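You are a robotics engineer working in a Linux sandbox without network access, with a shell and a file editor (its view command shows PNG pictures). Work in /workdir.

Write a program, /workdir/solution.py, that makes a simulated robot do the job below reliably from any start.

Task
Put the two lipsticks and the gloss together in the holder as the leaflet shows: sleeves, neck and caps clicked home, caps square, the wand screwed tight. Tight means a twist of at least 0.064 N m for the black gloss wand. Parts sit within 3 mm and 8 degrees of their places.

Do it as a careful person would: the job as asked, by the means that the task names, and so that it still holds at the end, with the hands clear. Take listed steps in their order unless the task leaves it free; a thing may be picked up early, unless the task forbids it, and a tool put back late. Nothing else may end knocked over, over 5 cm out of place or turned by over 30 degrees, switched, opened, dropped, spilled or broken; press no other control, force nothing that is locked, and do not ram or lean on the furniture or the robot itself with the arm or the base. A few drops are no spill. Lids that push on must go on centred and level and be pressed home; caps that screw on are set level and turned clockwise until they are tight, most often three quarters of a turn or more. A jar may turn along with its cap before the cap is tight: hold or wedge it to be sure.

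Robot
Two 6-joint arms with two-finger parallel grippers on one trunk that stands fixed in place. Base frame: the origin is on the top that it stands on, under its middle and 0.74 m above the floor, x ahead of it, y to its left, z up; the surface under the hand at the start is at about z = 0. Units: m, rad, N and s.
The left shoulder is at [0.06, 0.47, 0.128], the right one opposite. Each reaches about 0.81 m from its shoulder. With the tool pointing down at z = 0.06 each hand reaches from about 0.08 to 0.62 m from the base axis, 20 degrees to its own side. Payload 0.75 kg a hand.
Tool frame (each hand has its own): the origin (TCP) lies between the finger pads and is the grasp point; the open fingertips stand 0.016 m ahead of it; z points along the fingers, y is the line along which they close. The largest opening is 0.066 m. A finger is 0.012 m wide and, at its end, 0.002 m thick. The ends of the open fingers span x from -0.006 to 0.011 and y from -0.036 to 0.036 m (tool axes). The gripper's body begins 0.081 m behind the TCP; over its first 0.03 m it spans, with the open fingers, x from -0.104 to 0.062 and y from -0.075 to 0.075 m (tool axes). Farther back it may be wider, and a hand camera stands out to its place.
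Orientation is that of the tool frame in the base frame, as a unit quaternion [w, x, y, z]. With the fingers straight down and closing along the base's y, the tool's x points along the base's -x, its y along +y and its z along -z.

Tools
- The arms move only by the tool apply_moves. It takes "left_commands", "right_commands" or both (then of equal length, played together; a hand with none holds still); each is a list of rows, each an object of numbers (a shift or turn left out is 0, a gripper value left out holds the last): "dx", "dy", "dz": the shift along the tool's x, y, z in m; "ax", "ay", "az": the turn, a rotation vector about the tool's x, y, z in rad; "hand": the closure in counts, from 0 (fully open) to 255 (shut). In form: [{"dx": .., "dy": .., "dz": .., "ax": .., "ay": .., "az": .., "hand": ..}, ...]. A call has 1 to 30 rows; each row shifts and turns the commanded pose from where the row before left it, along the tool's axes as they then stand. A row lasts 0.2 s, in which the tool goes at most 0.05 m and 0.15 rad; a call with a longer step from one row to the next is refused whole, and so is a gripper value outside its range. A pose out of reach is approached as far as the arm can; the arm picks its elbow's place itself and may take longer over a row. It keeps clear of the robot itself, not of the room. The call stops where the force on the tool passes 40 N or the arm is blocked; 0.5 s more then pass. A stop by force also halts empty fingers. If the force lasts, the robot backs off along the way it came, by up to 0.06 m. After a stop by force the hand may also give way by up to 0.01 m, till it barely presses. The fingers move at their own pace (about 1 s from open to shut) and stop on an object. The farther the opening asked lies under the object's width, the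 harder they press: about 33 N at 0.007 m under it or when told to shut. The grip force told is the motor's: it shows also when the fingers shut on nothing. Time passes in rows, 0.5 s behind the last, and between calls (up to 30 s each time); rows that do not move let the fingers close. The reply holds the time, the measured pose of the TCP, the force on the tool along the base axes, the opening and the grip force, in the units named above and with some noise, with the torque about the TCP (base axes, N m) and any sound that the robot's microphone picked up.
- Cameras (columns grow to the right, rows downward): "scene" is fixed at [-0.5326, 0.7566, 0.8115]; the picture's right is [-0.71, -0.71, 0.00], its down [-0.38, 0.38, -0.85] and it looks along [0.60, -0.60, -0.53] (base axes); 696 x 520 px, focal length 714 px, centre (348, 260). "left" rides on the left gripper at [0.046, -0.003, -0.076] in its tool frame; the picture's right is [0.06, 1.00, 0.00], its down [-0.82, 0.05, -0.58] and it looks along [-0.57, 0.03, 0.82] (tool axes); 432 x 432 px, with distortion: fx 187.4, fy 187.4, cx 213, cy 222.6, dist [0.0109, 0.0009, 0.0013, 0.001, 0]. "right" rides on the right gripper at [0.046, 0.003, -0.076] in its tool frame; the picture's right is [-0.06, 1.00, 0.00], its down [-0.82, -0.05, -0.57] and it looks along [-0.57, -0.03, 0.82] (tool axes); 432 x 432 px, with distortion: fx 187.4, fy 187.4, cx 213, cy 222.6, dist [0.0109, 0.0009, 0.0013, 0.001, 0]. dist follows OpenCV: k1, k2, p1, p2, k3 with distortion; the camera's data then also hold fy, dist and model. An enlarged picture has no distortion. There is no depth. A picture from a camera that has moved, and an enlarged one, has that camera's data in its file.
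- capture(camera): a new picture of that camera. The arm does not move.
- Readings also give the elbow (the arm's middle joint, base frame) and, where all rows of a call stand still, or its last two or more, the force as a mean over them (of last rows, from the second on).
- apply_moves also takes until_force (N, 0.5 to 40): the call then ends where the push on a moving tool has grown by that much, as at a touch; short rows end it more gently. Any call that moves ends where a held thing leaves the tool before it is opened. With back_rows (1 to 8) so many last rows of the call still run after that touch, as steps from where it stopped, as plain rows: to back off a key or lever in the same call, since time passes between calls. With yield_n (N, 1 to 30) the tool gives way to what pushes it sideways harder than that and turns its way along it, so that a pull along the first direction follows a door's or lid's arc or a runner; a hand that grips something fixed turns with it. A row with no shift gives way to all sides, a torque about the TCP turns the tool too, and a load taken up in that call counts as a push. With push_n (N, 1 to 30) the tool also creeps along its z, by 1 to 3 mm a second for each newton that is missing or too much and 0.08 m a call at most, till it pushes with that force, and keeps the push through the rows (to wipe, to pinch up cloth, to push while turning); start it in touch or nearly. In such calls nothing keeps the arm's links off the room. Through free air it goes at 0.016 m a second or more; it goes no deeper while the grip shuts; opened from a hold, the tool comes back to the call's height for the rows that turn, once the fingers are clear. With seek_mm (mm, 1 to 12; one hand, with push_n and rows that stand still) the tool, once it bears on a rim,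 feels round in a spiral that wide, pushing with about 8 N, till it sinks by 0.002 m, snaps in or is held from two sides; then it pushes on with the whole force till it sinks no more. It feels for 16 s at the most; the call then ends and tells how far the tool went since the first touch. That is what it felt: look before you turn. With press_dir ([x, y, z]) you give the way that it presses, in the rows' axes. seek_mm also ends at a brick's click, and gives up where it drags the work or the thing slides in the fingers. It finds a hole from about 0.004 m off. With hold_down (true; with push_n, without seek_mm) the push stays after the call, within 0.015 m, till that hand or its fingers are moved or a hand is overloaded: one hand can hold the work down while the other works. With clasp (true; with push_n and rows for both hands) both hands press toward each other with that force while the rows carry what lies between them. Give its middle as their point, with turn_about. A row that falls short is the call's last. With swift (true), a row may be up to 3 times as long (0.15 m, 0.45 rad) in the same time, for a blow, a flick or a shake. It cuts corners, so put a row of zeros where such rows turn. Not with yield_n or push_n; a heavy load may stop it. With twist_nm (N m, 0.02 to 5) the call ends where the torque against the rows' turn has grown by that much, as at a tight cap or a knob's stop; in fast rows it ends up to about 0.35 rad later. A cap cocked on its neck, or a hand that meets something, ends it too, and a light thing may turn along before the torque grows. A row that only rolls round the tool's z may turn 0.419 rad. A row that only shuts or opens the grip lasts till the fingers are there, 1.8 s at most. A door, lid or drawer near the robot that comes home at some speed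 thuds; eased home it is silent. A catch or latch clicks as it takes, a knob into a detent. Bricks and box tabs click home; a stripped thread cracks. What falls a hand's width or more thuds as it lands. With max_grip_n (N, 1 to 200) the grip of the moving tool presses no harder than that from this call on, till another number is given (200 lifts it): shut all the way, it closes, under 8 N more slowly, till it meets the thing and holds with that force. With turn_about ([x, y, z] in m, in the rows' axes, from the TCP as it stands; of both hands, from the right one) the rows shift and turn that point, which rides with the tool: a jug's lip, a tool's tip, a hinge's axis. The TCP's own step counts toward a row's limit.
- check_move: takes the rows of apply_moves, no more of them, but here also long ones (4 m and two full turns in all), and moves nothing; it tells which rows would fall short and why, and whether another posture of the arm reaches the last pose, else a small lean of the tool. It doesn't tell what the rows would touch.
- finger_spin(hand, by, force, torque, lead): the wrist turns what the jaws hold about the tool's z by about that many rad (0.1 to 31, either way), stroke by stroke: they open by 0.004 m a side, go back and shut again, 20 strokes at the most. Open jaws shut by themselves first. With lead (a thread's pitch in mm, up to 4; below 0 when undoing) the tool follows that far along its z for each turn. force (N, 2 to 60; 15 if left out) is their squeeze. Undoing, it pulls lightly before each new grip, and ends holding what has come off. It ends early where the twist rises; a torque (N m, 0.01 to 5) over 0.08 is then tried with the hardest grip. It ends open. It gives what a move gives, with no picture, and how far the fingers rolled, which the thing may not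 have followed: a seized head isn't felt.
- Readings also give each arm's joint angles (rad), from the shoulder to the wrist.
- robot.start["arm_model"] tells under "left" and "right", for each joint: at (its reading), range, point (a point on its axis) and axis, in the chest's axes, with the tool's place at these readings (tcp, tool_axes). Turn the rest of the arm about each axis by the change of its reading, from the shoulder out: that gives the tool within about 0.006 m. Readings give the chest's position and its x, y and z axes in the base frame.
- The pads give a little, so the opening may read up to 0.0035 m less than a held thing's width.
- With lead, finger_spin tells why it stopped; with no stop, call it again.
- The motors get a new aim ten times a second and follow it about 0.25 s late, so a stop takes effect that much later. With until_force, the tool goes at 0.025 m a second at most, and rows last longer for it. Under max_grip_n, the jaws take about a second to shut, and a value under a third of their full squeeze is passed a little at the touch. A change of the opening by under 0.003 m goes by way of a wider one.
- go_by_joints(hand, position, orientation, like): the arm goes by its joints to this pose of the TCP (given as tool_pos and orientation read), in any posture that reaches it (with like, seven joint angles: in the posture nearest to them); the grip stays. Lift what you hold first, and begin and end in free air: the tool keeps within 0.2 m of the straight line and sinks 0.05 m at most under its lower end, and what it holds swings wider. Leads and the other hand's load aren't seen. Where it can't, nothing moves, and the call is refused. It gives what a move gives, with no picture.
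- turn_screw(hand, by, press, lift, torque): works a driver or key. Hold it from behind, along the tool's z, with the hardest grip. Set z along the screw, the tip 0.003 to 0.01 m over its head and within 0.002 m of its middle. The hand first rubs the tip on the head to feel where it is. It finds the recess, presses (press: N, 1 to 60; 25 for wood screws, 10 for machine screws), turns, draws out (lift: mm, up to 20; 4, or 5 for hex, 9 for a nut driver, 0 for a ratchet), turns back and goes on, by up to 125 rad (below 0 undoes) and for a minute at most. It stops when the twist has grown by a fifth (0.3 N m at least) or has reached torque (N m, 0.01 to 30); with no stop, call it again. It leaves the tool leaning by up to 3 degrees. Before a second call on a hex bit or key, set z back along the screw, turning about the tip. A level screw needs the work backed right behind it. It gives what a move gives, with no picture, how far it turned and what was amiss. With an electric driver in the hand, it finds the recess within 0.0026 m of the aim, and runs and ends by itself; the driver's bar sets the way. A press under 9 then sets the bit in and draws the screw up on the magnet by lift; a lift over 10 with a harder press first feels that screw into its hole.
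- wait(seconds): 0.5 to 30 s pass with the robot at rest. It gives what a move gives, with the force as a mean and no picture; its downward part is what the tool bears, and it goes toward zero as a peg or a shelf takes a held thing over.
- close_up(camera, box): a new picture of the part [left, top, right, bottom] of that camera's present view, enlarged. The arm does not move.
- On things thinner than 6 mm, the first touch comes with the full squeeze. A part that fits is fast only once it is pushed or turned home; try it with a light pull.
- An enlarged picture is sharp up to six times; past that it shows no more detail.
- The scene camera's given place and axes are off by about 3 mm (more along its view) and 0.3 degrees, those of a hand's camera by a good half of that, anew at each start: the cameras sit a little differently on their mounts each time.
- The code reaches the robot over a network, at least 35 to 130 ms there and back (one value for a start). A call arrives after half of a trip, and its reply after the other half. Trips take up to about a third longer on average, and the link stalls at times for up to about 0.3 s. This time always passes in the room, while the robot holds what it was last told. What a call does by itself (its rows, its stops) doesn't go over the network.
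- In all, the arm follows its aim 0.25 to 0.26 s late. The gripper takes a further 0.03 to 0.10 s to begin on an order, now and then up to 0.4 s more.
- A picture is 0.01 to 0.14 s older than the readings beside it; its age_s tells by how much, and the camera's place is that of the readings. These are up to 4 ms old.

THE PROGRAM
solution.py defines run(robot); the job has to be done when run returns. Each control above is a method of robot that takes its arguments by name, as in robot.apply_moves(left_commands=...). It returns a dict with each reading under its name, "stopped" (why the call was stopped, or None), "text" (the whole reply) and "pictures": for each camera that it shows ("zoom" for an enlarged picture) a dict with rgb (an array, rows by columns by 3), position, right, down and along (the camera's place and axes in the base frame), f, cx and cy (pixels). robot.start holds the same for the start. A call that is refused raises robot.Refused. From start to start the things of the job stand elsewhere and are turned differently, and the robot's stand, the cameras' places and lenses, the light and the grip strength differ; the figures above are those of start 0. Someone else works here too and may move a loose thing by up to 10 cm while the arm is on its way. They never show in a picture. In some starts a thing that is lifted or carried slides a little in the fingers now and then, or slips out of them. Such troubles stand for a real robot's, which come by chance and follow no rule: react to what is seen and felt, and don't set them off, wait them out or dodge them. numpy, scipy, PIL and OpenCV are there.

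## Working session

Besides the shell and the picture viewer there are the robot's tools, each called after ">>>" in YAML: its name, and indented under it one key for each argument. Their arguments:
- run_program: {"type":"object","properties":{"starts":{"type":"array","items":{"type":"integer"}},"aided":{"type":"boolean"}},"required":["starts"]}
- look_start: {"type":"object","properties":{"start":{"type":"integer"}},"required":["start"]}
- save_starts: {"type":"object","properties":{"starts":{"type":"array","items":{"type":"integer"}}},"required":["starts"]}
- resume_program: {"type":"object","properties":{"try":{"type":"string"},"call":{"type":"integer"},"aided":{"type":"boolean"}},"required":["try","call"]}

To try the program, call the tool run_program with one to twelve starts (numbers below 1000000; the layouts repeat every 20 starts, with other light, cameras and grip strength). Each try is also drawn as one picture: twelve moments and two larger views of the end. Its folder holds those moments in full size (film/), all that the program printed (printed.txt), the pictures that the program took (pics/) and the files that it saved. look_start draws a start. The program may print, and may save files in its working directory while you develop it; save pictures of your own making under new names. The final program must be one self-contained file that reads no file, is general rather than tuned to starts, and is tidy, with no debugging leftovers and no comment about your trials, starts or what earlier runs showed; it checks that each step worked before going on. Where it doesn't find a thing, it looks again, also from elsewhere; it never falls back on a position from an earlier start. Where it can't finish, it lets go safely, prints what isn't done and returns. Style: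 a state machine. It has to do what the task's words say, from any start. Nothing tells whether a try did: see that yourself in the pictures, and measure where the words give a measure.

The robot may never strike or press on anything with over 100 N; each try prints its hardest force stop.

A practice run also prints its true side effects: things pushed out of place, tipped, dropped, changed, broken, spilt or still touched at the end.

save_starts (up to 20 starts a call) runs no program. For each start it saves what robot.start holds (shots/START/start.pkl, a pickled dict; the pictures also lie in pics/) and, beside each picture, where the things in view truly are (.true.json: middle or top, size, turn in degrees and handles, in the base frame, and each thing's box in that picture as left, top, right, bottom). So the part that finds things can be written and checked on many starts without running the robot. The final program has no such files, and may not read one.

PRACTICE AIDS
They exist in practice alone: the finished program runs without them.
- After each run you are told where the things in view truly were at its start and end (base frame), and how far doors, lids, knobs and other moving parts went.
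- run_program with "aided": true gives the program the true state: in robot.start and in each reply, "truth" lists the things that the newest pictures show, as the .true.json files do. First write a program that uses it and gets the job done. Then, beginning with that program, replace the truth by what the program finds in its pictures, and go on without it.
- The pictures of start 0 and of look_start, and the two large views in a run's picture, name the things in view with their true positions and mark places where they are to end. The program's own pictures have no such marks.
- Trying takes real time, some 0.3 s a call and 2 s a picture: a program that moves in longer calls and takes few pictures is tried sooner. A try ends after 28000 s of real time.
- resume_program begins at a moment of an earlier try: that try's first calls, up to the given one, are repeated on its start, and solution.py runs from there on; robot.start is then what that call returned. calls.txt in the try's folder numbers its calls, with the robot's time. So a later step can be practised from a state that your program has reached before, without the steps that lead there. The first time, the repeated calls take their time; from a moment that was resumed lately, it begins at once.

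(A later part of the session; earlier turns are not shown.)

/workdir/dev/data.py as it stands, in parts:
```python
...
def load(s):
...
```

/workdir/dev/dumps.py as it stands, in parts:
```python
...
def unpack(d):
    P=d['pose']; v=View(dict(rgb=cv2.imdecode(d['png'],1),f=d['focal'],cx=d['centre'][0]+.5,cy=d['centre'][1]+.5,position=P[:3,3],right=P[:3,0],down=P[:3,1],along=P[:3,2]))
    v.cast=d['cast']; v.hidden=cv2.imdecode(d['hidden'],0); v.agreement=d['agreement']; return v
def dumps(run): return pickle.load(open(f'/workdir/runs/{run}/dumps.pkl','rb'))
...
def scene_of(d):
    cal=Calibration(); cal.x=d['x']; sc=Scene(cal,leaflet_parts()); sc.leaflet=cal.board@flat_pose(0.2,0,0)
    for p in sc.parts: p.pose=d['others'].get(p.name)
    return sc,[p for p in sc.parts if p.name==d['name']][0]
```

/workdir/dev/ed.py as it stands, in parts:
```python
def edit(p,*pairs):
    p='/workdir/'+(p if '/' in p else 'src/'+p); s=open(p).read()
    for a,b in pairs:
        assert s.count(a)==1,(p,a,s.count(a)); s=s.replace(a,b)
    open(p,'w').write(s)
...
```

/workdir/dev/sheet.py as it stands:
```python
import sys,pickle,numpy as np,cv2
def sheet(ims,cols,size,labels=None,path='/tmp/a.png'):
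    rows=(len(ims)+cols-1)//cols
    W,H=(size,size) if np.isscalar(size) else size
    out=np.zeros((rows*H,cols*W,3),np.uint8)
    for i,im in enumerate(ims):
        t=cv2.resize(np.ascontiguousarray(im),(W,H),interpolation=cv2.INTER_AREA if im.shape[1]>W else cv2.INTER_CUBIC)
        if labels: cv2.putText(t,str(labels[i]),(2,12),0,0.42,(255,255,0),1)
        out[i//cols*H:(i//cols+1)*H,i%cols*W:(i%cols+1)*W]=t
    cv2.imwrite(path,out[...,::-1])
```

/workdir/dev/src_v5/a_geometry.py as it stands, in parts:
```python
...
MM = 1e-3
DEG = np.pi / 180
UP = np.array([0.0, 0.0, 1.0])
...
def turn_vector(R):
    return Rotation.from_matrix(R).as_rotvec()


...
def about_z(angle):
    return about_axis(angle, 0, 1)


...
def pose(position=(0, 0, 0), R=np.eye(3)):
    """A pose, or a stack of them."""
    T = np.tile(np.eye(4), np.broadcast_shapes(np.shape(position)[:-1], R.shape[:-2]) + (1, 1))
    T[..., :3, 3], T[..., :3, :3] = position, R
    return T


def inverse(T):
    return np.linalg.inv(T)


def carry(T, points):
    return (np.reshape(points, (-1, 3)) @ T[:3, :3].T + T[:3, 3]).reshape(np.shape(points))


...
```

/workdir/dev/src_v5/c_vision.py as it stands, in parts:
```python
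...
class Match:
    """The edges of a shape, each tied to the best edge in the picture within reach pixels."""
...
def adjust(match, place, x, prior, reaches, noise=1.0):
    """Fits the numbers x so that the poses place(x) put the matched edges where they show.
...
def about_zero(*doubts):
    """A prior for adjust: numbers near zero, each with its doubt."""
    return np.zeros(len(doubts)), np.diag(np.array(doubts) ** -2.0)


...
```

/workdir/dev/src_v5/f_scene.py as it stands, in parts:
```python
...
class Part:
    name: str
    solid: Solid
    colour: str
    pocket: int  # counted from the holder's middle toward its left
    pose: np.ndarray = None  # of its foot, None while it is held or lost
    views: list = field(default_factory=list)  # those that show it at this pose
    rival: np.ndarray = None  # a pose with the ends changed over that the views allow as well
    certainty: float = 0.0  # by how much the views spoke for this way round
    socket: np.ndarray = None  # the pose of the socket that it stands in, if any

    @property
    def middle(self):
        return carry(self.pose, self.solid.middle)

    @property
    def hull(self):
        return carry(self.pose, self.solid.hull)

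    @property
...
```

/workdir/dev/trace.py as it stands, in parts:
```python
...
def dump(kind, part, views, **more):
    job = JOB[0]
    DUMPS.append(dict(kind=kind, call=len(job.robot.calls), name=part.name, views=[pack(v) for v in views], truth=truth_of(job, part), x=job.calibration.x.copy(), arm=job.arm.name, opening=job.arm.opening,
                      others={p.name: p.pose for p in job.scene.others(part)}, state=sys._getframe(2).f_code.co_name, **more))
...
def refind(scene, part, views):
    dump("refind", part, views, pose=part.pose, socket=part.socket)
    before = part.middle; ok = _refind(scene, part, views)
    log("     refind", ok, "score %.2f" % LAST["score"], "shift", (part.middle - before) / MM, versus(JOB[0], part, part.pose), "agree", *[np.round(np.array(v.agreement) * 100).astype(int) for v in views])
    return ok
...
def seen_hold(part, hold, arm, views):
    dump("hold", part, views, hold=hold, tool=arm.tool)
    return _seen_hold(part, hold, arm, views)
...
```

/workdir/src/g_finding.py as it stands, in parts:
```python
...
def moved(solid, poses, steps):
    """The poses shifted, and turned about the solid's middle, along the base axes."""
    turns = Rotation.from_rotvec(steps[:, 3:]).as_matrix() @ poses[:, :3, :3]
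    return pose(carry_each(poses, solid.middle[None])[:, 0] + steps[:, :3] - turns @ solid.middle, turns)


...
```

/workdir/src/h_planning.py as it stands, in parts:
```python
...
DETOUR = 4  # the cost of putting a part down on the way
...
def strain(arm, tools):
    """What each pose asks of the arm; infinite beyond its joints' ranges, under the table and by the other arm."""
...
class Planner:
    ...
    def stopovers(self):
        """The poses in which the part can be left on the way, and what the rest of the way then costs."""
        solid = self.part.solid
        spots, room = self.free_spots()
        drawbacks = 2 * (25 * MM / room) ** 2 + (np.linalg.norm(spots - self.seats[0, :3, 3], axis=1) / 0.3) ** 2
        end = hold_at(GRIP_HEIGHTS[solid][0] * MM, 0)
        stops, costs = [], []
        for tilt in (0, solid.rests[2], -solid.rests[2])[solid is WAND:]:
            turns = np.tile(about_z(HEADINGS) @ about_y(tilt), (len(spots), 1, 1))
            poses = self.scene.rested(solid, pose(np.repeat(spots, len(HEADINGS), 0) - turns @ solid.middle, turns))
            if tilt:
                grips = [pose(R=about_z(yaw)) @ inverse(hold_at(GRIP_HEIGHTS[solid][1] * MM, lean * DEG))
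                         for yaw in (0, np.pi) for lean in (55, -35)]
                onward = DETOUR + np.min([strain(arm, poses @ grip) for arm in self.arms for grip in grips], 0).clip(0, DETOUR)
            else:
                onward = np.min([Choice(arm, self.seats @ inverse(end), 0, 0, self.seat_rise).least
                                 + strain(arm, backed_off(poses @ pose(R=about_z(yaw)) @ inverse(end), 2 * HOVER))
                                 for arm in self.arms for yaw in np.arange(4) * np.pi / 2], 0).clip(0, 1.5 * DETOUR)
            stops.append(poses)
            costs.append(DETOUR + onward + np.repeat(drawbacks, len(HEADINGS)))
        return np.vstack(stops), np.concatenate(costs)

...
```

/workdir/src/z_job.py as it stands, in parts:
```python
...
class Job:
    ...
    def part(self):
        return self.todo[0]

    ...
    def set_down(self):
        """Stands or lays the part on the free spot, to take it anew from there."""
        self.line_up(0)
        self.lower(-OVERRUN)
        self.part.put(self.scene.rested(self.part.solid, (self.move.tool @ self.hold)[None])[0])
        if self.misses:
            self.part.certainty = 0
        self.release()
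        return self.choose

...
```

```bash
cd /workdir; for r in 049_start466 044_start436 043_start435 044_start426 045_start455; do echo == $r; awk '/choose wiper neck/{f=1} /advance wiper/{f=0} f{print}' runs/$r/trace.txt | grep -E "pick|  to |held|lift_off|withdraw" | cut -c1-150; done; cat dev/dumps.py dev/lib.py | head -70; grep -l "Planner" dev/t*.py
```

```text
== 049_start466
     pick right c3.8 pad [ 456.4 -216.7   12.1] hd 115 tilt 60 roll -4 op 24 cpu 0
     to right c4.7 pad [202.  -68.2  17.9] hd 120 tilt -47 roll -0 op 26 | hold d[-1.5 -0.  -0.9] r[-0. -2. -0.]
     held [202.6 -65.5  41.2] tilt 3 | true tilt 4 err [ 0.8 -3.  -0.8] <<<
     pick right c0.0 pad [202.8 -69.5  26.5] hd 73 tilt 0 roll 0 op 24 cpu 0
     to right c0.0 pad [291.5 -68.   94.5] hd 10 tilt 1 roll 0 op 20 | hold d[-0.8  0.   0.7] r[ 0.   1.1 -0. ]
     held [295.1 -67.1 106.1] tilt 1 | true tilt 2 err [ 0.2 -0.3  0.1]
== 044_start436
     pick right c0.3 pad [157.7  44.6   8.7] hd -22 tilt -0 roll 3 op 30 cpu 1
     to right c8.5 pad [166.8 -80.1   8.1] hd 75 tilt 15 roll 0 op 26 | hold d[0.5 0.  0.2] r[ 0.  -0.3  0.1]
     held [167.1 -79.4  24.6] tilt 90 | true tilt 90 err [0.2 1.3 0.6]
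     pick right c0.2 pad [166.7 -80.5   9.3] hd 75 tilt -35 roll 1 op 30 cpu 1
[359 t439] withdraw wiper neck
     pick left c3.5 pad [168.6 -76.9  10.3] hd -106 tilt 60 roll -7 op 30 cpu 1
     to left c5.1 pad [246.5 -59.8  17.9] hd -180 tilt -46 roll -0 op 26 | hold d[-0.9  0.  -1.1] r[-0.  -1.1 -0. ]
     held [244.8 -60.1  41.3] tilt 1 | true tilt 0 err [-0.1 -0.2  0.3]
     pick right c0.0 pad [246.8 -59.8  26.5] hd 72 tilt 0 roll -0 op 24 cpu 1
     to right c0.0 pad [ 337.  -118.    94.1] hd 0 tilt 1 roll 0 op 20 | hold d[ 0.8 -0.  -0.7] r[ 0.1  1.6 -0. ]
     held [ 338.8 -120.1  111.7] tilt 1 | true tilt 1 err [-0.1 -0.2  0.7]
== 043_start435
     pick right c0.2 pad [ 422.5 -355.3    8.1] hd 7 tilt 0 roll -3 op 30 cpu 1
     to right c8.7 pad [149.1 -41.4   8.6] hd -45 tilt -16 roll 0 op 26 | hold d[-0.5 -0.1  0.2] r[-0.  -0.8  0.1]
     held [148.8 -40.2  27.1] tilt 91 | true tilt 91 err [-0.8  0.9  1.1]
     pick right c1.4 pad [149.5 -41.3  11.2] hd 135 tilt -25 roll 11 op 30 cpu 1
     to right c6.4 pad [ 311.9 -261.2   18.8] hd 150 tilt 64 roll 0 op 26 | hold d[ 1.  -0.  -0.2] r[ 0.  -0.9 -0.1]
     held [ 309.3 -259.8   33.9] tilt 1 | true tilt 2 err [-1.8  2.3 -0.1] <<<
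     pick right c0.0 pad [ 310.1 -260.1   26.5] hd 42 tilt 0 roll -0 op 24 cpu 0
     to right c0.0 pad [288.4 -68.2  94.5] hd 10 tilt 2 roll -0 op 20 | hold d[ 0.4 -0.1  0.5] r[-0.1  2.   0. ]
     held [289.2 -69.6 106.1] tilt 2 | true tilt 1 err [ 0.4 -0.3  1.1]
== 044_start426
     pick right c3.9 pad [ 456.4 -216.7   12.1] hd 112 tilt 60 roll -13 op 30 cpu 0
     to right c4.9 pad [201.2 -17.7  18.9] hd 135 tilt -45 roll -0 op 26 | hold d[-0.9 -0.1  0.2] r[-0.1  0.1 -0.1]
     held [202.4 -19.5  35.9] tilt 0 | true tilt 3 err [ 1.1 -1.8  3.9] <<<
     pick right c0.0 pad [203.3 -19.7  26.5] hd 72 tilt 0 roll 0 op 24 cpu 0
     to right c0.0 pad [292.3 -68.1  94.4] hd 10 tilt 2 roll 0 op 20 | hold d[-0.9 -0.  -0.1] r[ 0.   1.7 -0. ]
     held [295.1 -67.9 110. ] tilt 1 | true tilt 0 err [-0.2  0.1  0. ]
== 045_start455
     pick right c0.3 pad [ 422.3 -354.6    7.2] hd 8 tilt 15 roll 1 op 30 cpu 1
     to right c8.6 pad [148.1  60.9   7.4] hd 90 tilt -1 roll -0 op 26 | hold d[ 0.3 -0.   0.4] r[ 0.  -1.3 -0.1]
     held [143.   57.6  28.6] tilt 92 | true tilt 90 err [0.9 0.3 2.6] <<<
     pick left c0.2 pad [148.1  60.1   9.3] hd -90 tilt -35 roll 0 op 30 cpu 1
     to left c5.4 pad [ 389.1 -128.6   18.3] hd -90 tilt 55 roll -0 op 26 | hold d[ 3.2  0.1 -2.6] r[ 0.  22.1 -0. ]
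     held [ 391.3 -130.4   42.6] tilt 22 | true tilt 21 err [ 0.2 -0.2  0.6]
     to left c8.6 pad [147.7  59.4  10. ] hd -75 tilt -14 roll 0 op 26 | hold d[-1.1  0.2 -0.4] r[-0.  -1.   0.1]
     held [147.5  60.2  27.3] tilt 90 | true tilt 90 err [ 0.5 -0.2  0.3]
     pick left c0.2 pad [147.8  60.1   9.3] hd -75 tilt -35 roll 2 op 30 cpu 0
     to left c5.4 pad [ 389.  -129.1   18.3] hd -90 tilt 55 roll -0 op 26 | hold d[ 3.1  0.1 -1.5] r[-0.1 22.   0.2]
     held [ 389.6 -129.2   33.2] tilt 22 | true tilt 22 err [-0.4  0.   0.2]
     to left c8.6 pad [148.6  56.3  12.3] hd -75 tilt -12 roll -0 op 26 | hold d[1.5 0.  1.6] r[ 0.   0.8 -0. ]
     held [146.4  65.1  28.1] tilt 91 | true tilt 91 err [ 0.6 -0.3  1.1]
     pick left c0.3 pad [147.7  60.2   9.3] hd -75 tilt -35 roll -3 op 30 cpu 1
     pick right c1.5 pad [149.3  52.5   9. ] hd -75 tilt -40 roll 1 op 30 cpu 1
     to right c6.5 pad [ 310.2 -260.    17.3] hd 150 tilt 65 roll -0 op 26 | hold d[-0.6 -0.1 -0.3] r[-0.  0.  0.]
     held [ 311.6 -260.    37.1] tilt 0 | true tilt 0 err [-0.1  0.6  0.1]
     pick right c0.0 pad [ 309.8 -259.6   26.5] hd 42 tilt 0 roll 0 op 24 cpu 0
     to right c0.0 pad [288.2 -67.9  93.6] hd 10 tilt 2 roll -0 op 20 | hold d[ 0.4  0.1 -0.3] r[-0.   2.1  0. ]
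     held [290.5 -66.1 105.9] tilt 2 | true tilt 0 err [-0.2 -0.4 -0.1]
from lib import *
def unpack(d):
    P=d['pose']; v=View(dict(rgb=cv2.imdecode(d['png'],1),f=d['focal'],cx=d['centre'][0]+.5,cy=d['centre'][1]+.5,position=P[:3,3],right=P[:3,0],down=P[:3,1],along=P[:3,2]))
    v.cast=d['cast']; v.hidden=cv2.imdecode(d['hidden'],0); v.agreement=d['agreement']; return v
def dumps(run): return pickle.load(open(f'/workdir/runs/{run}/dumps.pkl','rb'))
def part_named(n): return [p for p in leaflet_parts() if p.name==n][0]
def scene_of(d):
    cal=Calibration(); cal.x=d['x']; sc=Scene(cal,leaflet_parts()); sc.leaflet=cal.board@flat_pose(0.2,0,0)
    for p in sc.parts: p.pose=d['others'].get(p.name)
    return sc,[p for p in sc.parts if p.name==d['name']][0]
import glob,pickle,sys,time
for f in sorted(glob.glob('/workdir/src/[a-z]_*.py')): exec(compile(open(f).read(),f,'exec'))
from sheet import sheet
np.set_printoptions(precision=3,suppress=True,linewidth=200)
class FakeRobot:
    def __init__(s,start): s.start=start
def dots(view,shape,T,im=None,col=(255,255,0),scale=2):
    if im is None: im=cv2.resize(view.rgb,None,fx=scale,fy=scale,interpolation=cv2.INTER_CUBIC)
    P=shape.edges(inverse(T)[:3,3],False)[0]; Q=carry(T,P)
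    for u in view.pixels(Q[Q[:,2]>0.02]):
        if abs(u).max()<2000: cv2.circle(im,tuple(((u+.5)*scale-.5).round().astype(int)),1,col,-1)
    return im
dev/t18.py
dev/t19.py
```

```bash
cd /workdir/dev; python3 - <<'EOF'
from ed import *
edit('f_scene.py',
('''    socket: np.ndarray = None  # the pose of the socket that it stands in, if any
''','''    socket: np.ndarray = None  # the pose of the socket that it stands in, if any
    detours: int = 0  # how often it has been put down on its way
'''))
edit('h_planning.py',
('''                onward = DETOUR + np.min([strain(arm, poses @ grip) for arm in self.arms for grip in grips], 0).clip(0, DETOUR)
''','''                onward = np.min([strain(arm, poses @ grip) for arm in self.arms for grip in grips], 0).clip(0, DETOUR)
                onward += DETOUR * (1.25 + self.part.detours)
'''))
edit('z_job.py',
('''        if self.misses:
            self.part.certainty = 0
''','''        self.part.detours += 1
        if self.misses:
            self.part.certainty = 0
'''))
EOF
cd ..; ./mk.sh dev/trace.py; dev/tri.sh 049 | grep -v "wiper neck$" | head -120; python3 dev/strokes.py 049; grep -h "thread" runs/049*/trace.txt
```

```text
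2299 solution.py
== 049_start466
[221 t295] inspect petal bullet
     held [293.6  -8.7 127.7] tilt 1 | true tilt 0 err [-0.4  0.3  3.7] <<< yaw err -0 true 0.0
     refind True score 0.29 shift [ 2.4 -2.2  2.2] [ 459.1 -219.1   10.9] tilt 105 | true tilt 105 err [ 1.8 -2.6  2.9] <<< agree [0 0 0]
     refind True score 0.29 shift [-0.4  3.9  3. ] [ 456.3 -212.8   11.9] tilt 105 | true tilt 105 err [-1.   3.6  3.9] <<< agree [20  0  0]
     held [202.6 -65.5  41.2] tilt 3 | true tilt 4 err [ 0.8 -3.  -0.8] <<<
END gloss wand [-0.2 -0.1 -4. ] 0 -25.0
calls 546 cpu 78.154763149
== 049_start475
[46 t60] inspect garnet case
[50 t95] inspect garnet case
[53 t99] inspect garnet case
[56 t104] inspect garnet case
[74 t132] set_down garnet case
[107 t187] set_down garnet case
     seek -1 4 s [ 0.  -0.1 -0.5] 'went: [-0.0008, 0.0005, -0.0103]']
     refind False score -0.10 shift [ 0.9 -8.2  0.2] [381.  285.3  13.1] tilt 0 | true tilt 0 err [-54.5 -22.4   1.1] <<< yaw err -1 true 25.0 agree [ 0  0 83]
[146 t238] survey petal case
[314 t477] inspect garnet bullet
[333 t517] set_down garnet bullet
END wiper neck [-91.3  -1.6 -71. ] 105 -43.0
END gloss wand [  90.6 -156.6  -22. ] 0 90.0
calls 752 cpu 149.135722283
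== 049_start476
[213 t271] inspect petal bullet
     seek -1 4 s [1.1 0.7 0.4] 'went: [-0.0002, -0.0007, -0.0008]', 'heard: snap']
END wiper neck [-90.4  -0.9 -71. ] 105 -107.0
END gloss wand [  89.5 -157.   -22. ] 0 90.0
calls 618 cpu 93.514498243
== 049_start477
     refind False score -0.27 shift [ 0.   0.  -0.1] [373.   40.7  19. ] tilt 0 | true tilt 0 err [  6.8 -79.2   0. ] <<< agree [  0   0 100]
END gloss wand [-0.2 -0.1 -4. ] 0 -20.0
calls 548 cpu 92.664245909
== 049_start483
     seek -1 3 s [ 0.4  0.4 -0.4] 'went: [0.0001, 0.0002, -0.0105]']
     seek -1 8 s [-0.3 -0.3 -1.4] 'went: [-0.0014, -0.002, -0.011]']
[108 t183] inspect gloss tube
[111 t189] inspect gloss tube
     held [ 110.  -229.7   46.6] tilt 3 | true tilt 3 err [-1.2 -4.1 -4.4] <<< yaw err 0 true -15.0
     held [ 110.7 -119.3   53.2] tilt 0 | true tilt 0 err [-1.4 -2.8 -3.8] <<< yaw err 0 true -45.0
[132 t225] set_down gloss tube
     seek -1 5 s [ 0.9  1.4 -1.8] 'went: [-0.0013, -0.0007, -0.0109]']
     seek -1 2 s [ 0.8 -0.9  0. ] 'went: [0.0001, 0.0, -0.001]', 'heard: snap']
     refind True score 0.52 shift [ 5.4 -1.1  3.6] [164.6 153.1   9.5] tilt 90 | true tilt 90 err [ 5.  -1.3  3.5] <<< agree [40  0 88]
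     held [108.4 106.2  39.1] tilt 19 | true tilt 5 err [-3.1  4.8  7.1] <<<
     held [157.7 -11.3  47.1] tilt 0 | true tilt 14 err [ 1.9  6.2 13.1] <<<
     held [160.7  -7.8  25.4] tilt 4 | true tilt 14 err [1.8 5.7 2.4] <<<
     held [160.1 -10.3  41.1] tilt 1 | true tilt 11 err [1.2 6.2 3.1] <<<
[291 t434] set_down petal bullet
     refind False score 0.46 shift [-3.4 -9.6 -0.7] [156.5 -18.1  17.3] tilt 0 | true tilt 0 err [-0.4 -0.6 -0.7] agree [ 0  0 58]
[303 t454] survey petal bullet
   #447 apply_moves stopped: stopped in row 2 (left hand): the force on the tool changed by as much as was asked; the commanded pose now lies on the row's line, as far al
     seek -1 18 s [ 1.8 -3.3 28.9] ["left joints allow a turn about the tool's z of: [4.014, -1.92]"]
[447 t655] lift_off petal cap
   #452 apply_moves stopped: stopped in row 3 (left hand): the force on the tool changed by as much as was asked; the commanded pose now lies on the row's line, as far al
     seek +1 14 s [  3.9  -3.5 113. ] ['left hand out of reach, approached as far as the arm can: row 3 (row 3: the arm is stretched; short by 0.004 m and 0.0 rad)', "lef
END gloss wand [-0.2  0.  -4. ] 0 -39.0
calls 648 cpu 108.787696582
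== 049_start495
[46 t58] inspect garnet case
[50 t93] inspect garnet case
[53 t97] inspect garnet case
[56 t101] inspect garnet case
     held [136.4 -61.8  25.7] tilt 90 | true tilt 91 err [-0.4  2.2  1.7] <<<
[76 t131] set_down garnet case
[100 t179] set_down garnet case
[237 t340] inspect garnet bullet
     held [387.2 160.8  42. ] tilt 1 | true tilt 1 err [-0.3  1.7  2. ] <<<
[257 t383] set_down garnet bullet
END wiper neck [-91.3  -2.4 -71. ] 105 -43.0
END gloss wand [  90.4 -156.5  -22. ] 0 90.0
calls 702 cpu 111.158635524
049_start466 68/2 t0 w18.4 g5 | 68/1 t0 w18.4 g5 | .. | 68/1 t1 w18.5 g4 | 68/1 t0 w18.8 g4 | 40/8 t0 w17.9 g4 | 49/34 t1 w17.9 g16 | 5/5 t0 w17.8 g13 | 41/40 t0 w17.2 g15
049_start475 ..
049_start476 ..
049_start477 68/1 t1 w18.5 g5 | 68/1 t1 w18.3 g5 | .. | 68/1 t0 w18.1 g5 | 68/1 t1 w18.4 g5 | 43/9 t1 w18.2 g3 | 46/35 t0 w17.8 g14 | 4/4 t0 w17.9 g14 | 37/37 t0 w17.4 g14
049_start483 68/2 t0 w18.7 g4 | 68/0 t0 w18.2 g4 | .. | 68/0 t1 w18.4 g4 | 68/1 t0 w18.5 g4 | 49/12 t1 w18.5 g5 | 46/36 t0 w17.6 g15 | 3/4 t0 w17.7 g16 | 46/45 t0 w18.0 g15
049_start495 ..
     thread wand [-0.2 -0.1  0. ] t0 y64.0 neck [-0.2 -0.1  0. ] t0 y-102.0 diff 166
     thread wand [-0.2 -0.1 -4. ] t0 y-25.0 neck [-0.2 -0.1  0. ] t0 y169.0 diff 166
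     thread wand [-0.2 -0.1  0. ] t0 y65.0 neck [-0.2 -0.1  0. ] t0 y-56.0 diff 121
     thread wand [-0.2 -0.1 -4. ] t0 y-20.0 neck [-0.2 -0.1  0. ] t0 y-140.0 diff 120
     thread wand [-0.2 -0.   0. ] t0 y59.0 neck [-0.2 -0.   0. ] t0 y107.0 diff 312
     thread wand [-0.2  0.  -4. ] t0 y-39.0 neck [-0.2  0.   0. ] t0 y9.0 diff 312
```

```bash
cd /workdir; awk '/choose petal bullet/{f=1} /advance petal bullet/{f=0} f{print}' runs/049_start483/trace.txt | cut -c1-190 | head -70; awk '/choose petal cap/{f=1} /advance petal cap/{f=0} f{print}' runs/049_start483/trace.txt | cut -c1-190
```

```text
[257 t378] choose petal bullet
     pick left c2.2 pad [155.3 154.6   9.2] hd -1 tilt 55 roll -4 op 24 cpu 1
[257 t378] approach petal bullet
        travel 18 [2.4 1.6 1.3] [-0.6 -0.2 -0.1]
        travel 50 [-1.2  0.4 -1.2] [-0.4  0.  -0.5]
     refind True score 0.52 shift [ 5.4 -1.1  3.6] [164.6 153.1   9.5] tilt 90 | true tilt 90 err [ 5.  -1.3  3.5] <<< agree [40  0 88]
     this way by 0
[263 t397] grasp petal bullet
        settle 1 [-1.2  1.2 -2.6] [ 0.5  0.1 -0.4]
        settle 1 [ 0.1  0.3 -0.6] [ 0.2 -0.   0.4]
        move 6 [-1.  -0.   0.3] [ 0.1  0.2 -0.1]
        settle 1 [-1.  -0.1  0.3] [ 0.   0.2 -0. ]
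        settle 1 [-0.9 -0.1  0.3] [ 0.   0.2 -0. ]
        move 2 [ 0.2 -0.7 -0.8] [-0.3 -0.   0.1]
     width 10.6
[270 t405] bring petal bullet
        travel 45 [-1.2  0.4 -0.9] [ 0.2 -0.  -0. ]
     to left c3.8 pad [297.  -10.1  74.9] hd -150 tilt -35 roll -0 op 20 | hold d[-1.7  0.  -4.9] r[-0.  -6.5 -0. ]
     held [296.2  -9.  102.5] tilt 7 | true tilt 2 err [0.3 2.1 0.5]
[275 t416] bring petal bullet
        travel 22 [ 0.4  2.1 -1.1] [ 0.5 -0.1  0. ]
     to left c4.7 pad [110.4  99.9  19.9] hd -60 tilt -42 roll -0 op 20 | hold d[9.9 0.  2.1] r[ 0.  18.2  0. ]
     held [108.4 106.2  39.1] tilt 19 | true tilt 5 err [-3.1  4.8  7.1] <<<
[279 t422] bring petal bullet
        travel 16 [-1.3 -1.2  2.1] [-0.5  0.  -0.4]
     to left c4.4 pad [157.2 -13.   17.3] hd -120 tilt -23 roll 0 op 20 | hold d[ 1.9 -0.  -9.2] r[-0.1  0.4 -0. ]
     held [157.7 -11.3  47.1] tilt 0 | true tilt 14 err [ 1.9  6.2 13.1] <<<
[283 t427] bring petal bullet
        travel 7 [0.8 1.  0.2] [-0.3  0.1  0.1]
     to left c4.4 pad [158.2 -11.4   8.1] hd -120 tilt -23 roll -0 op 20 | hold d[-5.4  0.   9.2] r[-0.  -3.3 -0. ]
     held [160.7  -7.8  25.4] tilt 4 | true tilt 14 err [1.8 5.7 2.4] <<<
[287 t430] bring petal bullet
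        travel 8 [ 0.5 -1.7  5.3] [-0.5 -0.2 -0. ]
     to left c4.5 pad [158.4 -11.   18.5] hd -120 tilt -27 roll -0 op 20 | hold d[-0.1  0.  -0.2] r[ 0.  -0.3  0. ]
     held [160.1 -10.3  41.1] tilt 1 | true tilt 11 err [1.2 6.2 3.1] <<<
[291 t434] set_down petal bullet
        move 4 [-0.1  0.6 -1.7] [ 0.5  0.2 -0.1]
        settle 1 [-0.1  0.2 -1.3] [ 0.2 -0.1  0.2]
         level -3.0 [ 0.2 -0.4  2.6] [-1.3, 8.9, 7.6]
        move 5 [-0.7 -0.3  1.2] [-0.3  0.   0.2]
[297 t442] choose petal bullet
     pick right c0.0 pad [159.8  -8.5  25.5] hd 79 tilt 0 roll 0 op 24 cpu 1
[297 t442] approach petal bullet
        travel 21 [1.4 0.3 0.7] [ 0.5 -0.2 -0.1]
        travel 0 [ 283.9 -438.8  120.9] [ 9.4  0.6 28.5]
        travel 22 [-3.1 -0.7  4.6] [0.8 0.1 0.1]
     refind False score 0.46 shift [-3.4 -9.6 -0.7] [156.5 -18.1  17.3] tilt 0 | true tilt 0 err [-0.4 -0.6 -0.7] agree [ 0  0 58]
[303 t454] survey petal bullet
        travel 2 [ -73.   175.2 -128.1] [-3.5  5.1 79.3]
        travel 13 [-2.   2.1 -2. ] [-0.7  0.5  0.2]
        travel 5 [-1.9 -1.5  0.5] [-0.2  0.   0.1]
        travel 15 [ 0.5  0.9 -0.5] [ 0.1  0.1 -0.3]
        travel 6 [ 1.8  2.3 -0.6] [-0.1  0.1  0. ]
        travel 29 [ 0.6 -1.1  1. ] [-0.1 -0.3 -0.1]
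        travel 38 [-0.6  1.1  0.2] [ 0.1 -0.1  0. ]
        travel 0 [213.7 269.9 -41.6] [   0.5    0.3 -107.6]
        travel 32 [ 0.8 -2.3 -0.1] [-0.1  0.1 -0.2]
        travel 5 [-0.3 -0.6 -0.3] [0.3 0.3 0.3]
        travel 15 [0.1 0.1 1. ] [-0.5 -0.1  0.1]
        travel 6 [-0.1 -1.5 -0.5] [ 0.2 -0.1 -0.1]
        travel 28 [ 0.8  2.  -1.2] [ 0.1 -0.2 -0.2]
     petal bullet [157.1 -18.1  18.1] tilt 0 | true tilt 0 err [-0.  -0.5  0.1] margin 49  
     garnet cap [252.7 220.9  33.2] tilt 0 | true tilt 0 err [ 0.3  0.2 -0.8] yaw err -1 true 26.0 margin 141  
     petal cap [138.5 241.1  25.1] tilt 0 | true tilt 0 err [ 0.1 -0.2 -0.9] yaw err 0 true 42.0 margin 119  
     wiper neck [215.7 132.7  19.4] tilt 0 | true tilt 0 err [0.1 0.2 0.4] margin 54  
     gloss wand [ 390.9 -223.2   60. ] tilt 0 | true tilt 0 err [ 0.3 -0.2 -0. ] margin 0  socket
     leaflet [169.1  -0.1   0. ] board [310.   -8.2   2.8 300.2  -8.2   3.1] cpu 22
[350 t517] choose petal bullet
     pick left c0.0 pad [157.1 -18.2  25.6] hd -78 tilt -0 roll -0 op 24 cpu 1
[350 t517] approach petal bullet
[419 t606] choose petal cap
     pick left c0.0 pad [138.4 241.2  39.6] hd -48 tilt 0 roll 0 op 34 cpu 1
[419 t606] approach petal cap
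        travel 0 [ 161.2 -190.1   42.5] [-0.1  0.3 47.5]
        travel 14 [-0.6  0.8  0.6] [-0.2 -0.  -0.5]
     refind True score 0.69 shift [ 1.  -0.5  0.9] [139.5 240.6  26. ] tilt 0 | true tilt 0 err [ 0.9 -0.8  0. ] yaw err -1 true 42.0 agree [ 0  0 93]
     this way by 45
[423 t613] grasp petal cap
        settle 1 [ 0.3  2.1 -1.3] [0.4 0.3 0.5]
        settle 1 [ 0.5 -0.7  0.8] [0.  0.1 0. ]
        move 7 [ 0.3 -0.7  0.2] [-0.   0.2 -0.3]
        move 3 [-1.6  1.2 -1.7] [0.3 0.2 0.2]
     width 21.5
[428 t619] bring petal cap
        travel 23 [-0.1  0.5  0. ] [ 0.  0. -0.]
     to left c0.1 pad [299.6  -8.1  81.7] hd 0 tilt 0 roll 0 op 30 | hold d[-1.3  0.1 -0.5] r[ 0.   0.3 -0. ]
     held [302.8  -7.4 126.2] tilt 0 | true tilt 0 err [-0.5  0.6  0.2] yaw err -1 true 1.0
[432 t625] insert petal cap
        move 2 [1.  0.6 2. ] [-0.1 -0.   0.2]
        settle 1 [ 0.3  0.9 -1.7] [-0.  -0.1  0. ]
        settle 1 [ 0.1  0.5 -0.6] [0.3 0.1 0.1]
        settle 1 [ 0.1 -0.9  3.9] [-0.6 -0.1  0. ]
        settle 1 [0.8 0.5 1.8] [-0.1 -0.4  0. ]
        settle 1 [-0.2  1.3 -1.7] [0.4 0.1 0. ]
         level 43.5 [ 0.7 -0.7 44.8] [11.1, -21.9, 4.6]
         level 39.0 [ 0.6 -1.  41. ] [12.5, -22.4, 4.1]
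         level 34.5 [-0.5 -0.5 35.4] [1.1, -0.4, 2.9]
        move 1 [-0.   0.2 -0.8] [ 0.1 -0.1 -0. ]
         level 28.5 [-0.3 -1.1 30.7] [5.0, -12.0, 4.3]
         level 24.0 [ 0.5 -2.  29.4] [7.2, -13.6, 15.3]
         level 19.5 [ 1.1 -2.3 29.4] [5.6, -11.1, 20.4]
   #447 apply_moves stopped: stopped in row 2 (left hand): the force on the tool changed by as much as was asked; the commanded pose now lies on the row's line, as far along as the tool got 
     seek -1 18 s [ 1.8 -3.3 28.9] ["left joints allow a turn about the tool's z of: [4.014, -1.92]"]
[447 t655] lift_off petal cap
         out 4.5 [-0.8  1.7  2.5] [-6.7, 12.2, -6.5]
         out 9.0 [-1.2  1.8  2.8] [-10.5, 19.4, -5.1]
   #452 apply_moves stopped: stopped in row 3 (left hand): the force on the tool changed by as much as was asked; the commanded pose now lies on the row's line, as far along as the tool got 
     seek +1 14 s [  3.9  -3.5 113. ] ['left hand out of reach, approached as far as the arm can: row 3 (row 3: the arm is stretched; short by 0.004 m and 0.0 rad)', "left joints allow a tur
[452 t672] bring petal cap
        travel 7 [ 0.5 -0.6 -4.7] [ 0.2 -0.  -0.1]
     to left c0.1 pad [300.8  -8.1  81.7] hd 0 tilt 0 roll -0 op 30 | hold d[1.2 0.  0.1] r[-0.  0.  0.]
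     held [299.6  -8.5 120.7] tilt 0 | true tilt 2 err [-0.7  0.5  0.7] yaw err 0 true 0.0
[456 t674] insert petal cap
        move 1 [-0.1  0.2 -2.2] [0. 0. 0.]
         level 43.5 [-0.3  0.8 44.4] [-0.3, 1.1, -2.6]
         level 39.0 [ 0.3 -0.2 41.3] [6.0, -11.6, 4.6]
         level 34.5 [ 0.1  0.  36.7] [0.8, -0.8, 1.1]
        move 1 [-0.5  0.1  2.4] [ 0.   0.1 -0.1]
        settle 1 [-0.3 -0.4  1.6] [-0.1  0.1 -0.1]
        settle 1 [ 0.5 -0.   1.7] [ 0.  -0.2  0. ]
        settle 1 [ 0.5 -0.   0.3] [ 0.  -0.2 -0. ]
         level 28.5 [-0.8 -0.4 29.2] [5.4, -12.4, 4.6]
         level 24.0 [ 0.1  0.3 23.9] [2.5, -8.1, 4.2]
         level 19.5 [-0.4  1.1 16.3] [4.7, -8.3, 5.0]
         level 15.0 [-0.2  0.5 14.6] [5.6, -8.8, 4.7]
         level 10.5 [ 0.3  0.1 10. ] [4.3, -7.6, 3.9]
         level 6.0 [-0.4  0.7  2.8] [2.0, -4.0, 4.5]
         level 1.5 [-0.1 -0.5  0.3] [8.0, -14.8, 0.8]
         level -3.0 [ 0.7 -0.7 -0.3] [-2.0, 3.0, 8.6]
[472 t689] press petal cap
   #473 apply_moves stopped: None heard: snap
         press [ 0.3 -1.  -1. ] [-4.8, 8.6, 9.2]
[473 t690] check petal cap
        move 5 [ 0.3 -0.3 -0.7] [0.  0.1 0.1]
     refind True score 0.80 shift [0.1 0.1 0.5] [300.6  -7.9  68. ] tilt 0 | true tilt 0 err [-0.8  0.  -0. ] yaw err 1 true 0.0 agree [ 0 94 87] [77 88  0]
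```

```bash
cd /workdir; cat dev/t29.py; cat dev/notes.py
```

```text
from dumps import *
ims=[];L=[]
for a in sys.argv[1:]:
  run,calls=a.split(':'); calls=[int(c) for c in calls.split(',')]
  run=glob.glob(f'../runs/{run[:3]}_start{run[4:]}')[0].split('/')[-1]
  for d in dumps(run):
    if d['call'] in calls:
        sc,part=scene_of(d); views=[unpack(v) for v in d['views']]
        if d['kind']=='refind':
            part.pose=d['pose']; part.socket=d['socket']; ok=refind(sc,part,views); T=part.pose
        else:
            class A: tool=d['tool']; opening=d['opening']
            T=d['tool']@seen_hold(part,d['hold'],A,views)
        for v in views:
            im=dots(v,part.solid,inverse(v.pose)@T,scale=1); ims.append(im); L.append(f"{run[-3:]} {d['call']} {d['state']} {d['name']}")
            t=(v.tint(part.colour)*255*(1-0.5*v.hidden)).astype(np.uint8); ims.append(np.dstack([t]*3)); L.append('%.0f/%.0f'%tuple(np.ravel(likeness(part.solid,part.colour,T[None],[v]))))
sheet(ims,4,330,L)
import pickle,sys,glob,re,collections
import numpy as np
pats=sys.argv[1:]
Q=[]
for p in pats:
  for f in sorted(glob.glob(f'runs/{p}*/calls.pkl')):
    try: d=pickle.load(open(f,'rb'))
    except Exception as e: print(f,e); continue
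    for i,(n,kw,r) in enumerate(d['calls']):
        if isinstance(r,str): print(f,i+1,'REFUSED',r[:150]); continue
        side='left' if 'left_commands' in kw else 'right'
        if side+'_joint angles' in r: Q.append(r[side+'_joint angles'])
        for l in r['text'].split('\n'):
            if l.startswith(('left','right','chest','truth','time_s','heard','stops so far','the right tool went','the left tool went')) and 'reach' not in l or 'times; it has' in l or 'it sank' in l or 'torque grew' in l or not l.strip(): continue
            print(f.split('/')[1],i+1,l[:260], r.get(side+'_joint angles'), r.get(side+'_tool_pos'))
Q=np.array(Q); print(Q.min(0),Q.max(0))
```

```bash
cd /workdir/dev; python3 t29.py 049/483:263,275,279,283,287,291; cat sheet.py | head -20
```

```text
import sys,pickle,numpy as np,cv2
def sheet(ims,cols,size,labels=None,path='/tmp/a.png'):
    rows=(len(ims)+cols-1)//cols
    W,H=(size,size) if np.isscalar(size) else size
    out=np.zeros((rows*H,cols*W,3),np.uint8)
    for i,im in enumerate(ims):
        t=cv2.resize(np.ascontiguousarray(im),(W,H),interpolation=cv2.INTER_AREA if im.shape[1]>W else cv2.INTER_CUBIC)
        if labels: cv2.putText(t,str(labels[i]),(2,12),0,0.42,(255,255,0),1)
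        out[i//cols*H:(i//cols+1)*H,i%cols*W:(i%cols+1)*W]=t
    cv2.imwrite(path,out[...,::-1])
```

View /tmp/a.png

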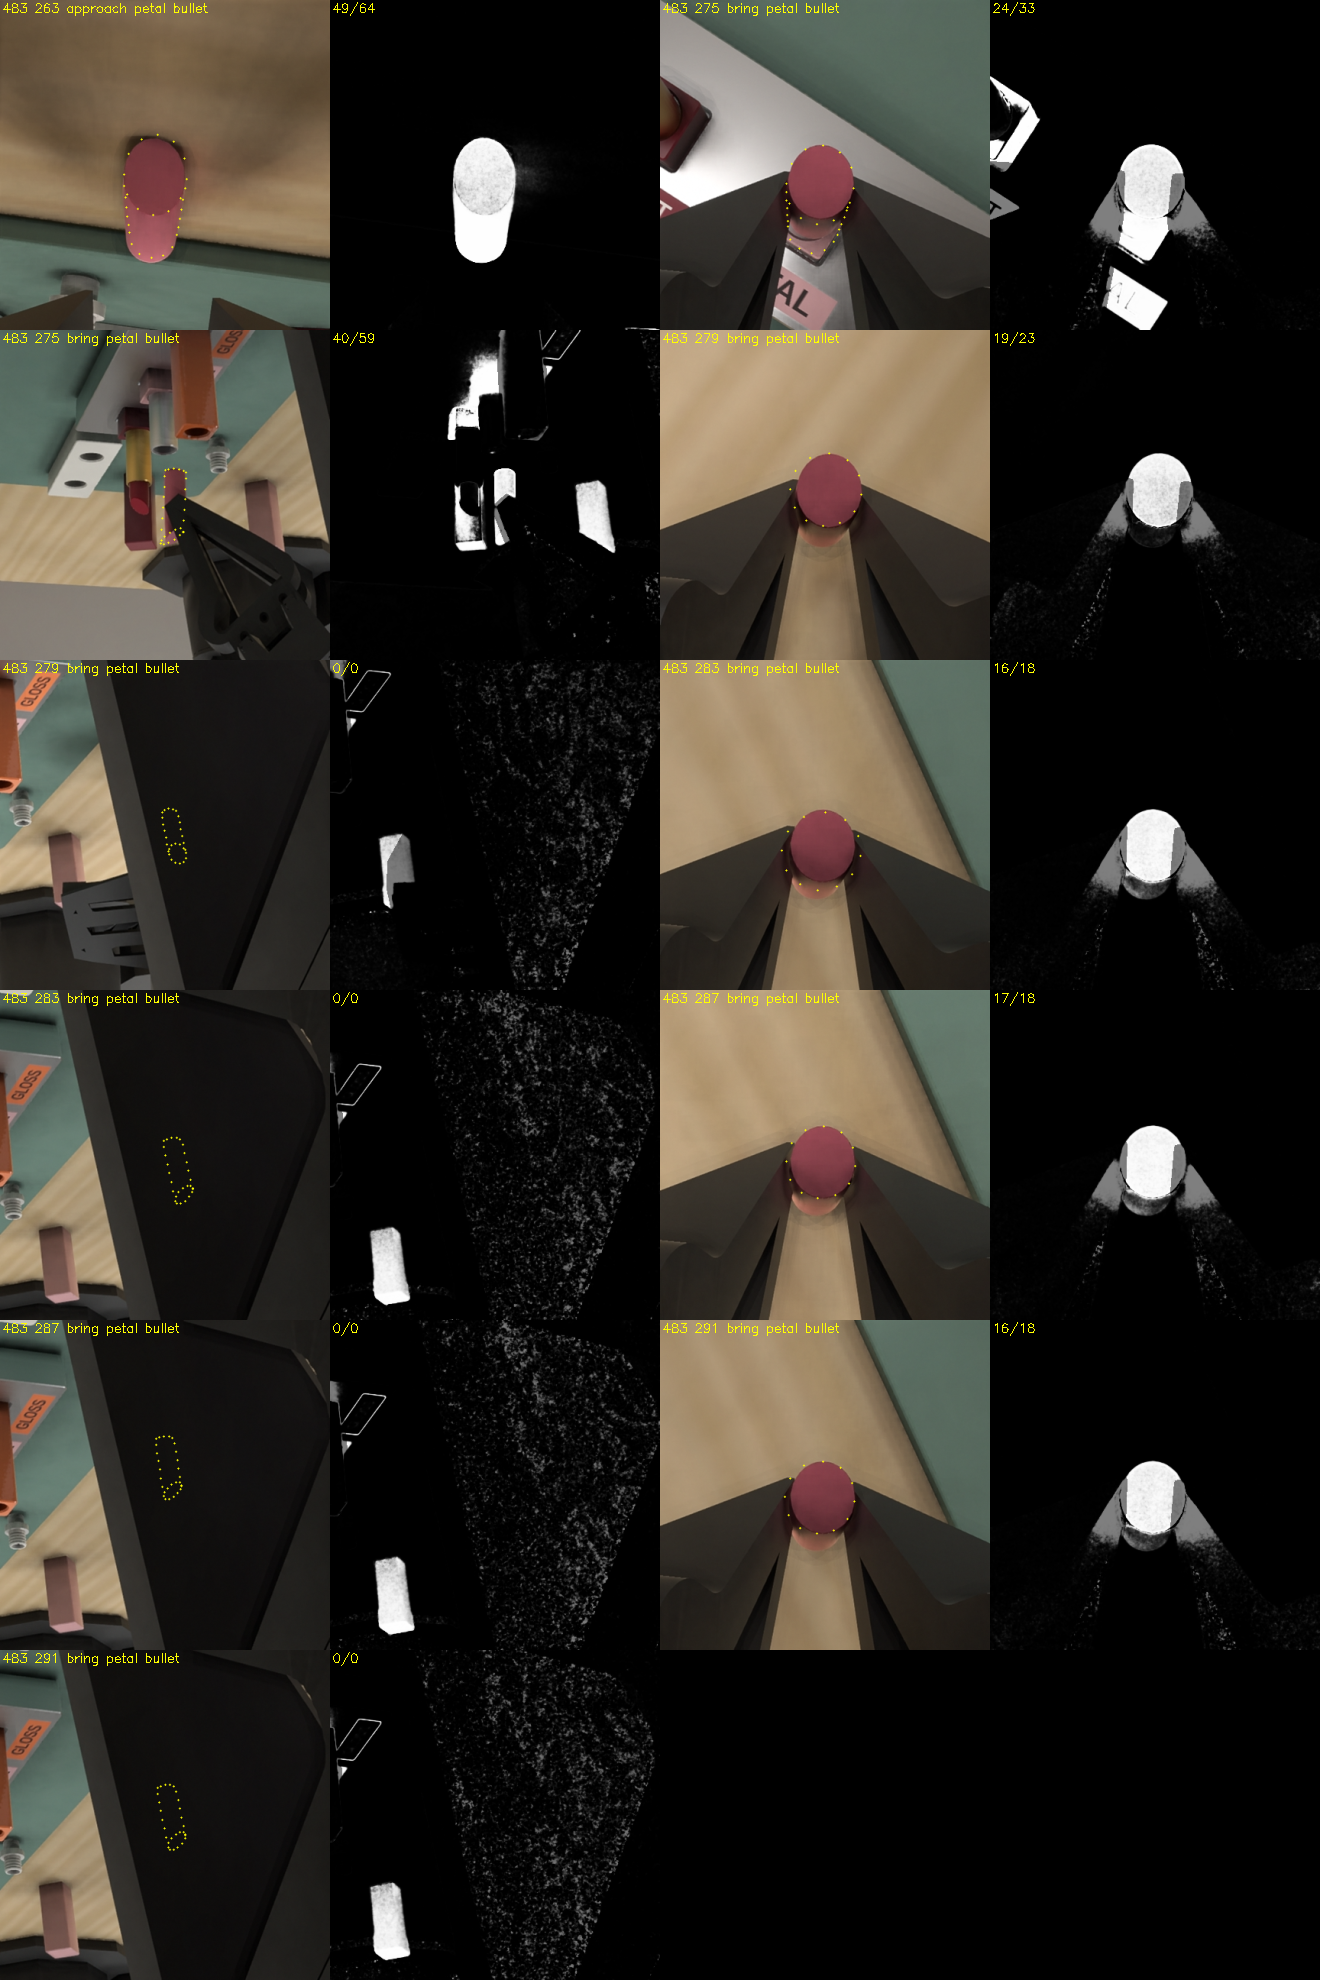

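```bash
cd /workdir/dev; cat > t44.py <<'EOF'
from dumps import *
import multiprocessing as mp
fit0=fit
def make(swell,spin):
    def fit(solid, T, views, doubts, start=None):
        start = T if start is None else start
        step = np.r_[carry(start, solid.middle) - carry(T, solid.middle), turn_vector(start[:3, :3] @ T[:3, :3].T), 0, 0]
        size = np.array([solid.width, solid.width, solid.length])
        def place(x):
            return moved(solid, T[None], x[None, :6])[0] @ pose(R=about_z(x[6]))
        def swollen(x):
            return place(x) @ pose(-solid.middle * x[7] / size, np.diag(1 + x[7] / size))
        step, _, _ = adjust(lambda poses, reach: [Match(view, solid, P, reach) for view, P in zip(views, poses)],
                            lambda x: [inverse(view.pose) @ swollen(x) for view in views],
                            step, about_zero(*doubts, spin * DEG if solid.slant else 1e-4, swell * MM), (5, 4, 3), noise=1.5)
        return place(step)
    return fit
V=[fit0,make(0.3,0.01),make(0.6,0.01),make(0.6,15),make(1.2,15)]
def work(r):
    global fit
    rows=[]
    for d in dumps(r.split('/')[-1]):
        if not d['truth'] or not d['truth']['fresh']: continue
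        out=[]; views=[unpack(v) for v in d['views']]
        for f in V:
            fit=f; sc,part=scene_of(d)
            if d['kind']=='refind':
                part.pose=d['pose']; part.socket=d['socket']; refind(sc,part,views); T=part.pose; pre=d['pose']; kind='loose' if d['socket'] is None else 'socket'
            else:
                class A: tool=d['tool']; opening=d['opening']
                T=d['tool']@seen_hold(part,d['hold'],A,views); pre=d['tool']@d['hold']; kind='hold'
            e=(carry(T,part.solid.length/2*UP)-d['truth']['centre'])/MM
            out.append([*e,np.arccos(np.clip(T[2,2],-1,1))/DEG-d['truth']['tilt']])
        rows.append((r[-12:],d['call'],kind,d['name'],(carry(pre,part.solid.length/2*UP)-d['truth']['centre'])/MM,np.array(out)))
    return rows
if __name__=='__main__':
    cv2.setNumThreads(1)
    rs=[r for p in sys.argv[1:] for r in sorted(glob.glob(f'../runs/{p}*'))]
    with mp.Pool(2) as P: rows=sum(P.map(work,rs,1),[])
    pickle.dump(rows,open('/tmp/t44.pkl','wb'))
EOF
cat > t45.py <<'EOF'
import pickle,numpy as np
np.set_printoptions(precision=2,suppress=True,linewidth=200)
rows=pickle.load(open('/tmp/t44.pkl','rb'))
for kind in ('loose','socket','hold'):
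    R=[r for r in rows if r[2]==kind and (np.linalg.norm(r[4])<8 or kind=='hold')]
    E=np.array([r[5] for r in R]); n=np.linalg.norm(E[...,:3],axis=2); h=np.linalg.norm(E[...,:2],axis=2)
    print(kind,len(R),'rms',np.sqrt((n**2).mean(0)),'med',np.median(n,0),'xy rms',np.sqrt((h**2).mean(0)),'xy med',np.median(h,0),'>2.5',(n>2.5).sum(0),'tilt',np.sqrt((E[...,3]**2).mean(0)),'z',E[...,2].mean(0))
    for r,nn in zip(R,n):
        if nn.max()>3.2: print('    ',r[0],r[1],r[3],'pre',r[4].round(1),nn.round(1),r[5][:,3].round(0))
EOF
time OMP_NUM_THREADS=1 OPENBLAS_NUM_THREADS=1 python3 t44.py 045 049 044 && python3 t45.py
```

```text
loose 279 rms [1.39 1.39 1.39 1.39 1.39] med [0.93 0.93 0.93 0.93 0.93] xy rms [1.14 1.14 1.14 1.14 1.14] xy med [0.76 0.76 0.76 0.76 0.76] >2.5 [12 12 12 12 12] tilt [0.29 0.29 0.29 0.29 0.29] z [0.15 0.15 0.15 0.15 0.15]
     045_start463 249 petal bullet pre [ 3.1 -0.1  2.8] [3.2 3.2 3.2 3.2 3.2] [-0. -0. -0. -0. -0.]
     045_start463 253 petal bullet pre [ 3.7 -0.3  4.4] [3.7 3.7 3.7 3.7 3.7] [0. 0. 0. 0. 0.]
     049_start466 343 wiper neck pre [-0.5 -0.4  0.7] [4.3 4.3 4.3 4.3 4.3] [0. 0. 0. 0. 0.]
     049_start466 349 wiper neck pre [-0.6 -0.3  0.8] [5.4 5.4 5.4 5.4 5.4] [-0. -0. -0. -0. -0.]
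     049_start483 263 petal bullet pre [-0.3 -0.1 -0.1] [6.3 6.3 6.3 6.3 6.3] [-0. -0. -0. -0. -0.]
     044_start426 394 wiper neck pre [-0.4 -0.1  0.7] [4.2 4.2 4.2 4.2 4.2] [-0. -0. -0. -0. -0.]
     044_start426 398 wiper neck pre [-0.6 -0.   0.8] [5.1 5.1 5.1 5.1 5.1] [-0. -0. -0. -0. -0.]
     044_start440 219 garnet bullet pre [-1.7 -1.7 -0.1] [3.9 3.9 3.9 3.9 3.9] [-0. -0. -0. -0. -0.]
socket 221 rms [0.67 0.67 0.67 0.67 0.67] med [0.56 0.56 0.56 0.56 0.56] xy rms [0.49 0.49 0.49 0.49 0.49] xy med [0.42 0.42 0.42 0.42 0.42] >2.5 [1 1 1 1 1] tilt [0.56 0.56 0.56 0.56 0.56] z [0.12 0.12 0.12 0.12 0.12]
hold 274 rms [1.82 1.82 1.82 1.82 1.82] med [0.99 0.99 0.99 0.99 0.99] xy rms [1.19 1.19 1.19 1.19 1.19] xy med [0.65 0.65 0.65 0.65 0.65] >2.5 [15 15 15 15 15] tilt [5.7 5.7 5.7 5.7 5.7] z [0.42 0.42 0.42 0.42 0.42]
     045_start455 281 garnet bullet pre [ 1.1 -0.3  1.8] [4.7 4.7 4.7 4.7 4.7] [0. 0. 0. 0. 0.]
     045_start463 293 petal bullet pre [-0.3 -2.6 -0. ] [3.9 3.9 3.9 3.9 3.9] [-9. -9. -9. -9. -9.]
     049_start466 312 petal cap pre [-0.2  0.2  4.6] [3.7 3.7 3.7 3.7 3.7] [1. 1. 1. 1. 1.]
     049_start466 360 wiper neck pre [ 1.3 -4.1 -0.4] [3.2 3.2 3.2 3.2 3.2] [-1. -1. -1. -1. -1.]
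     049_start483 128 gloss tube pre [-0.7 -2.4  0.8] [6.2 6.2 6.2 6.2 6.2] [-0. -0. -0. -0. -0.]
     049_start483 132 gloss tube pre [-1.  -2.5 -3.2] [4.9 4.9 4.9 4.9 4.9] [0. 0. 0. 0. 0.]
     049_start483 279 petal bullet pre [-1.6  2.1  3. ] [9.1 9.1 9.1 9.1 9.1] [14. 14. 14. 14. 14.]
     049_start483 283 petal bullet pre [2.9 7.8 3.9] [14.6 14.6 14.6 14.6 14.6] [-14. -14. -14. -14. -14.]
     049_start483 287 petal bullet pre [ 2.  6. 13.] [6.5 6.5 6.5 6.5 6.5] [-10. -10. -10. -10. -10.]
     049_start483 291 petal bullet pre [1.2 6.3 3.1] [7. 7. 7. 7. 7.] [-10. -10. -10. -10. -10.]
     044_start426 407 wiper neck pre [ 1.4 -2.3  4.7] [4.4 4.4 4.4 4.4 4.4] [-3. -3. -3. -3. -3.]
real	2m44.366s
user	5m15.584s
sys	0m1.291s
```

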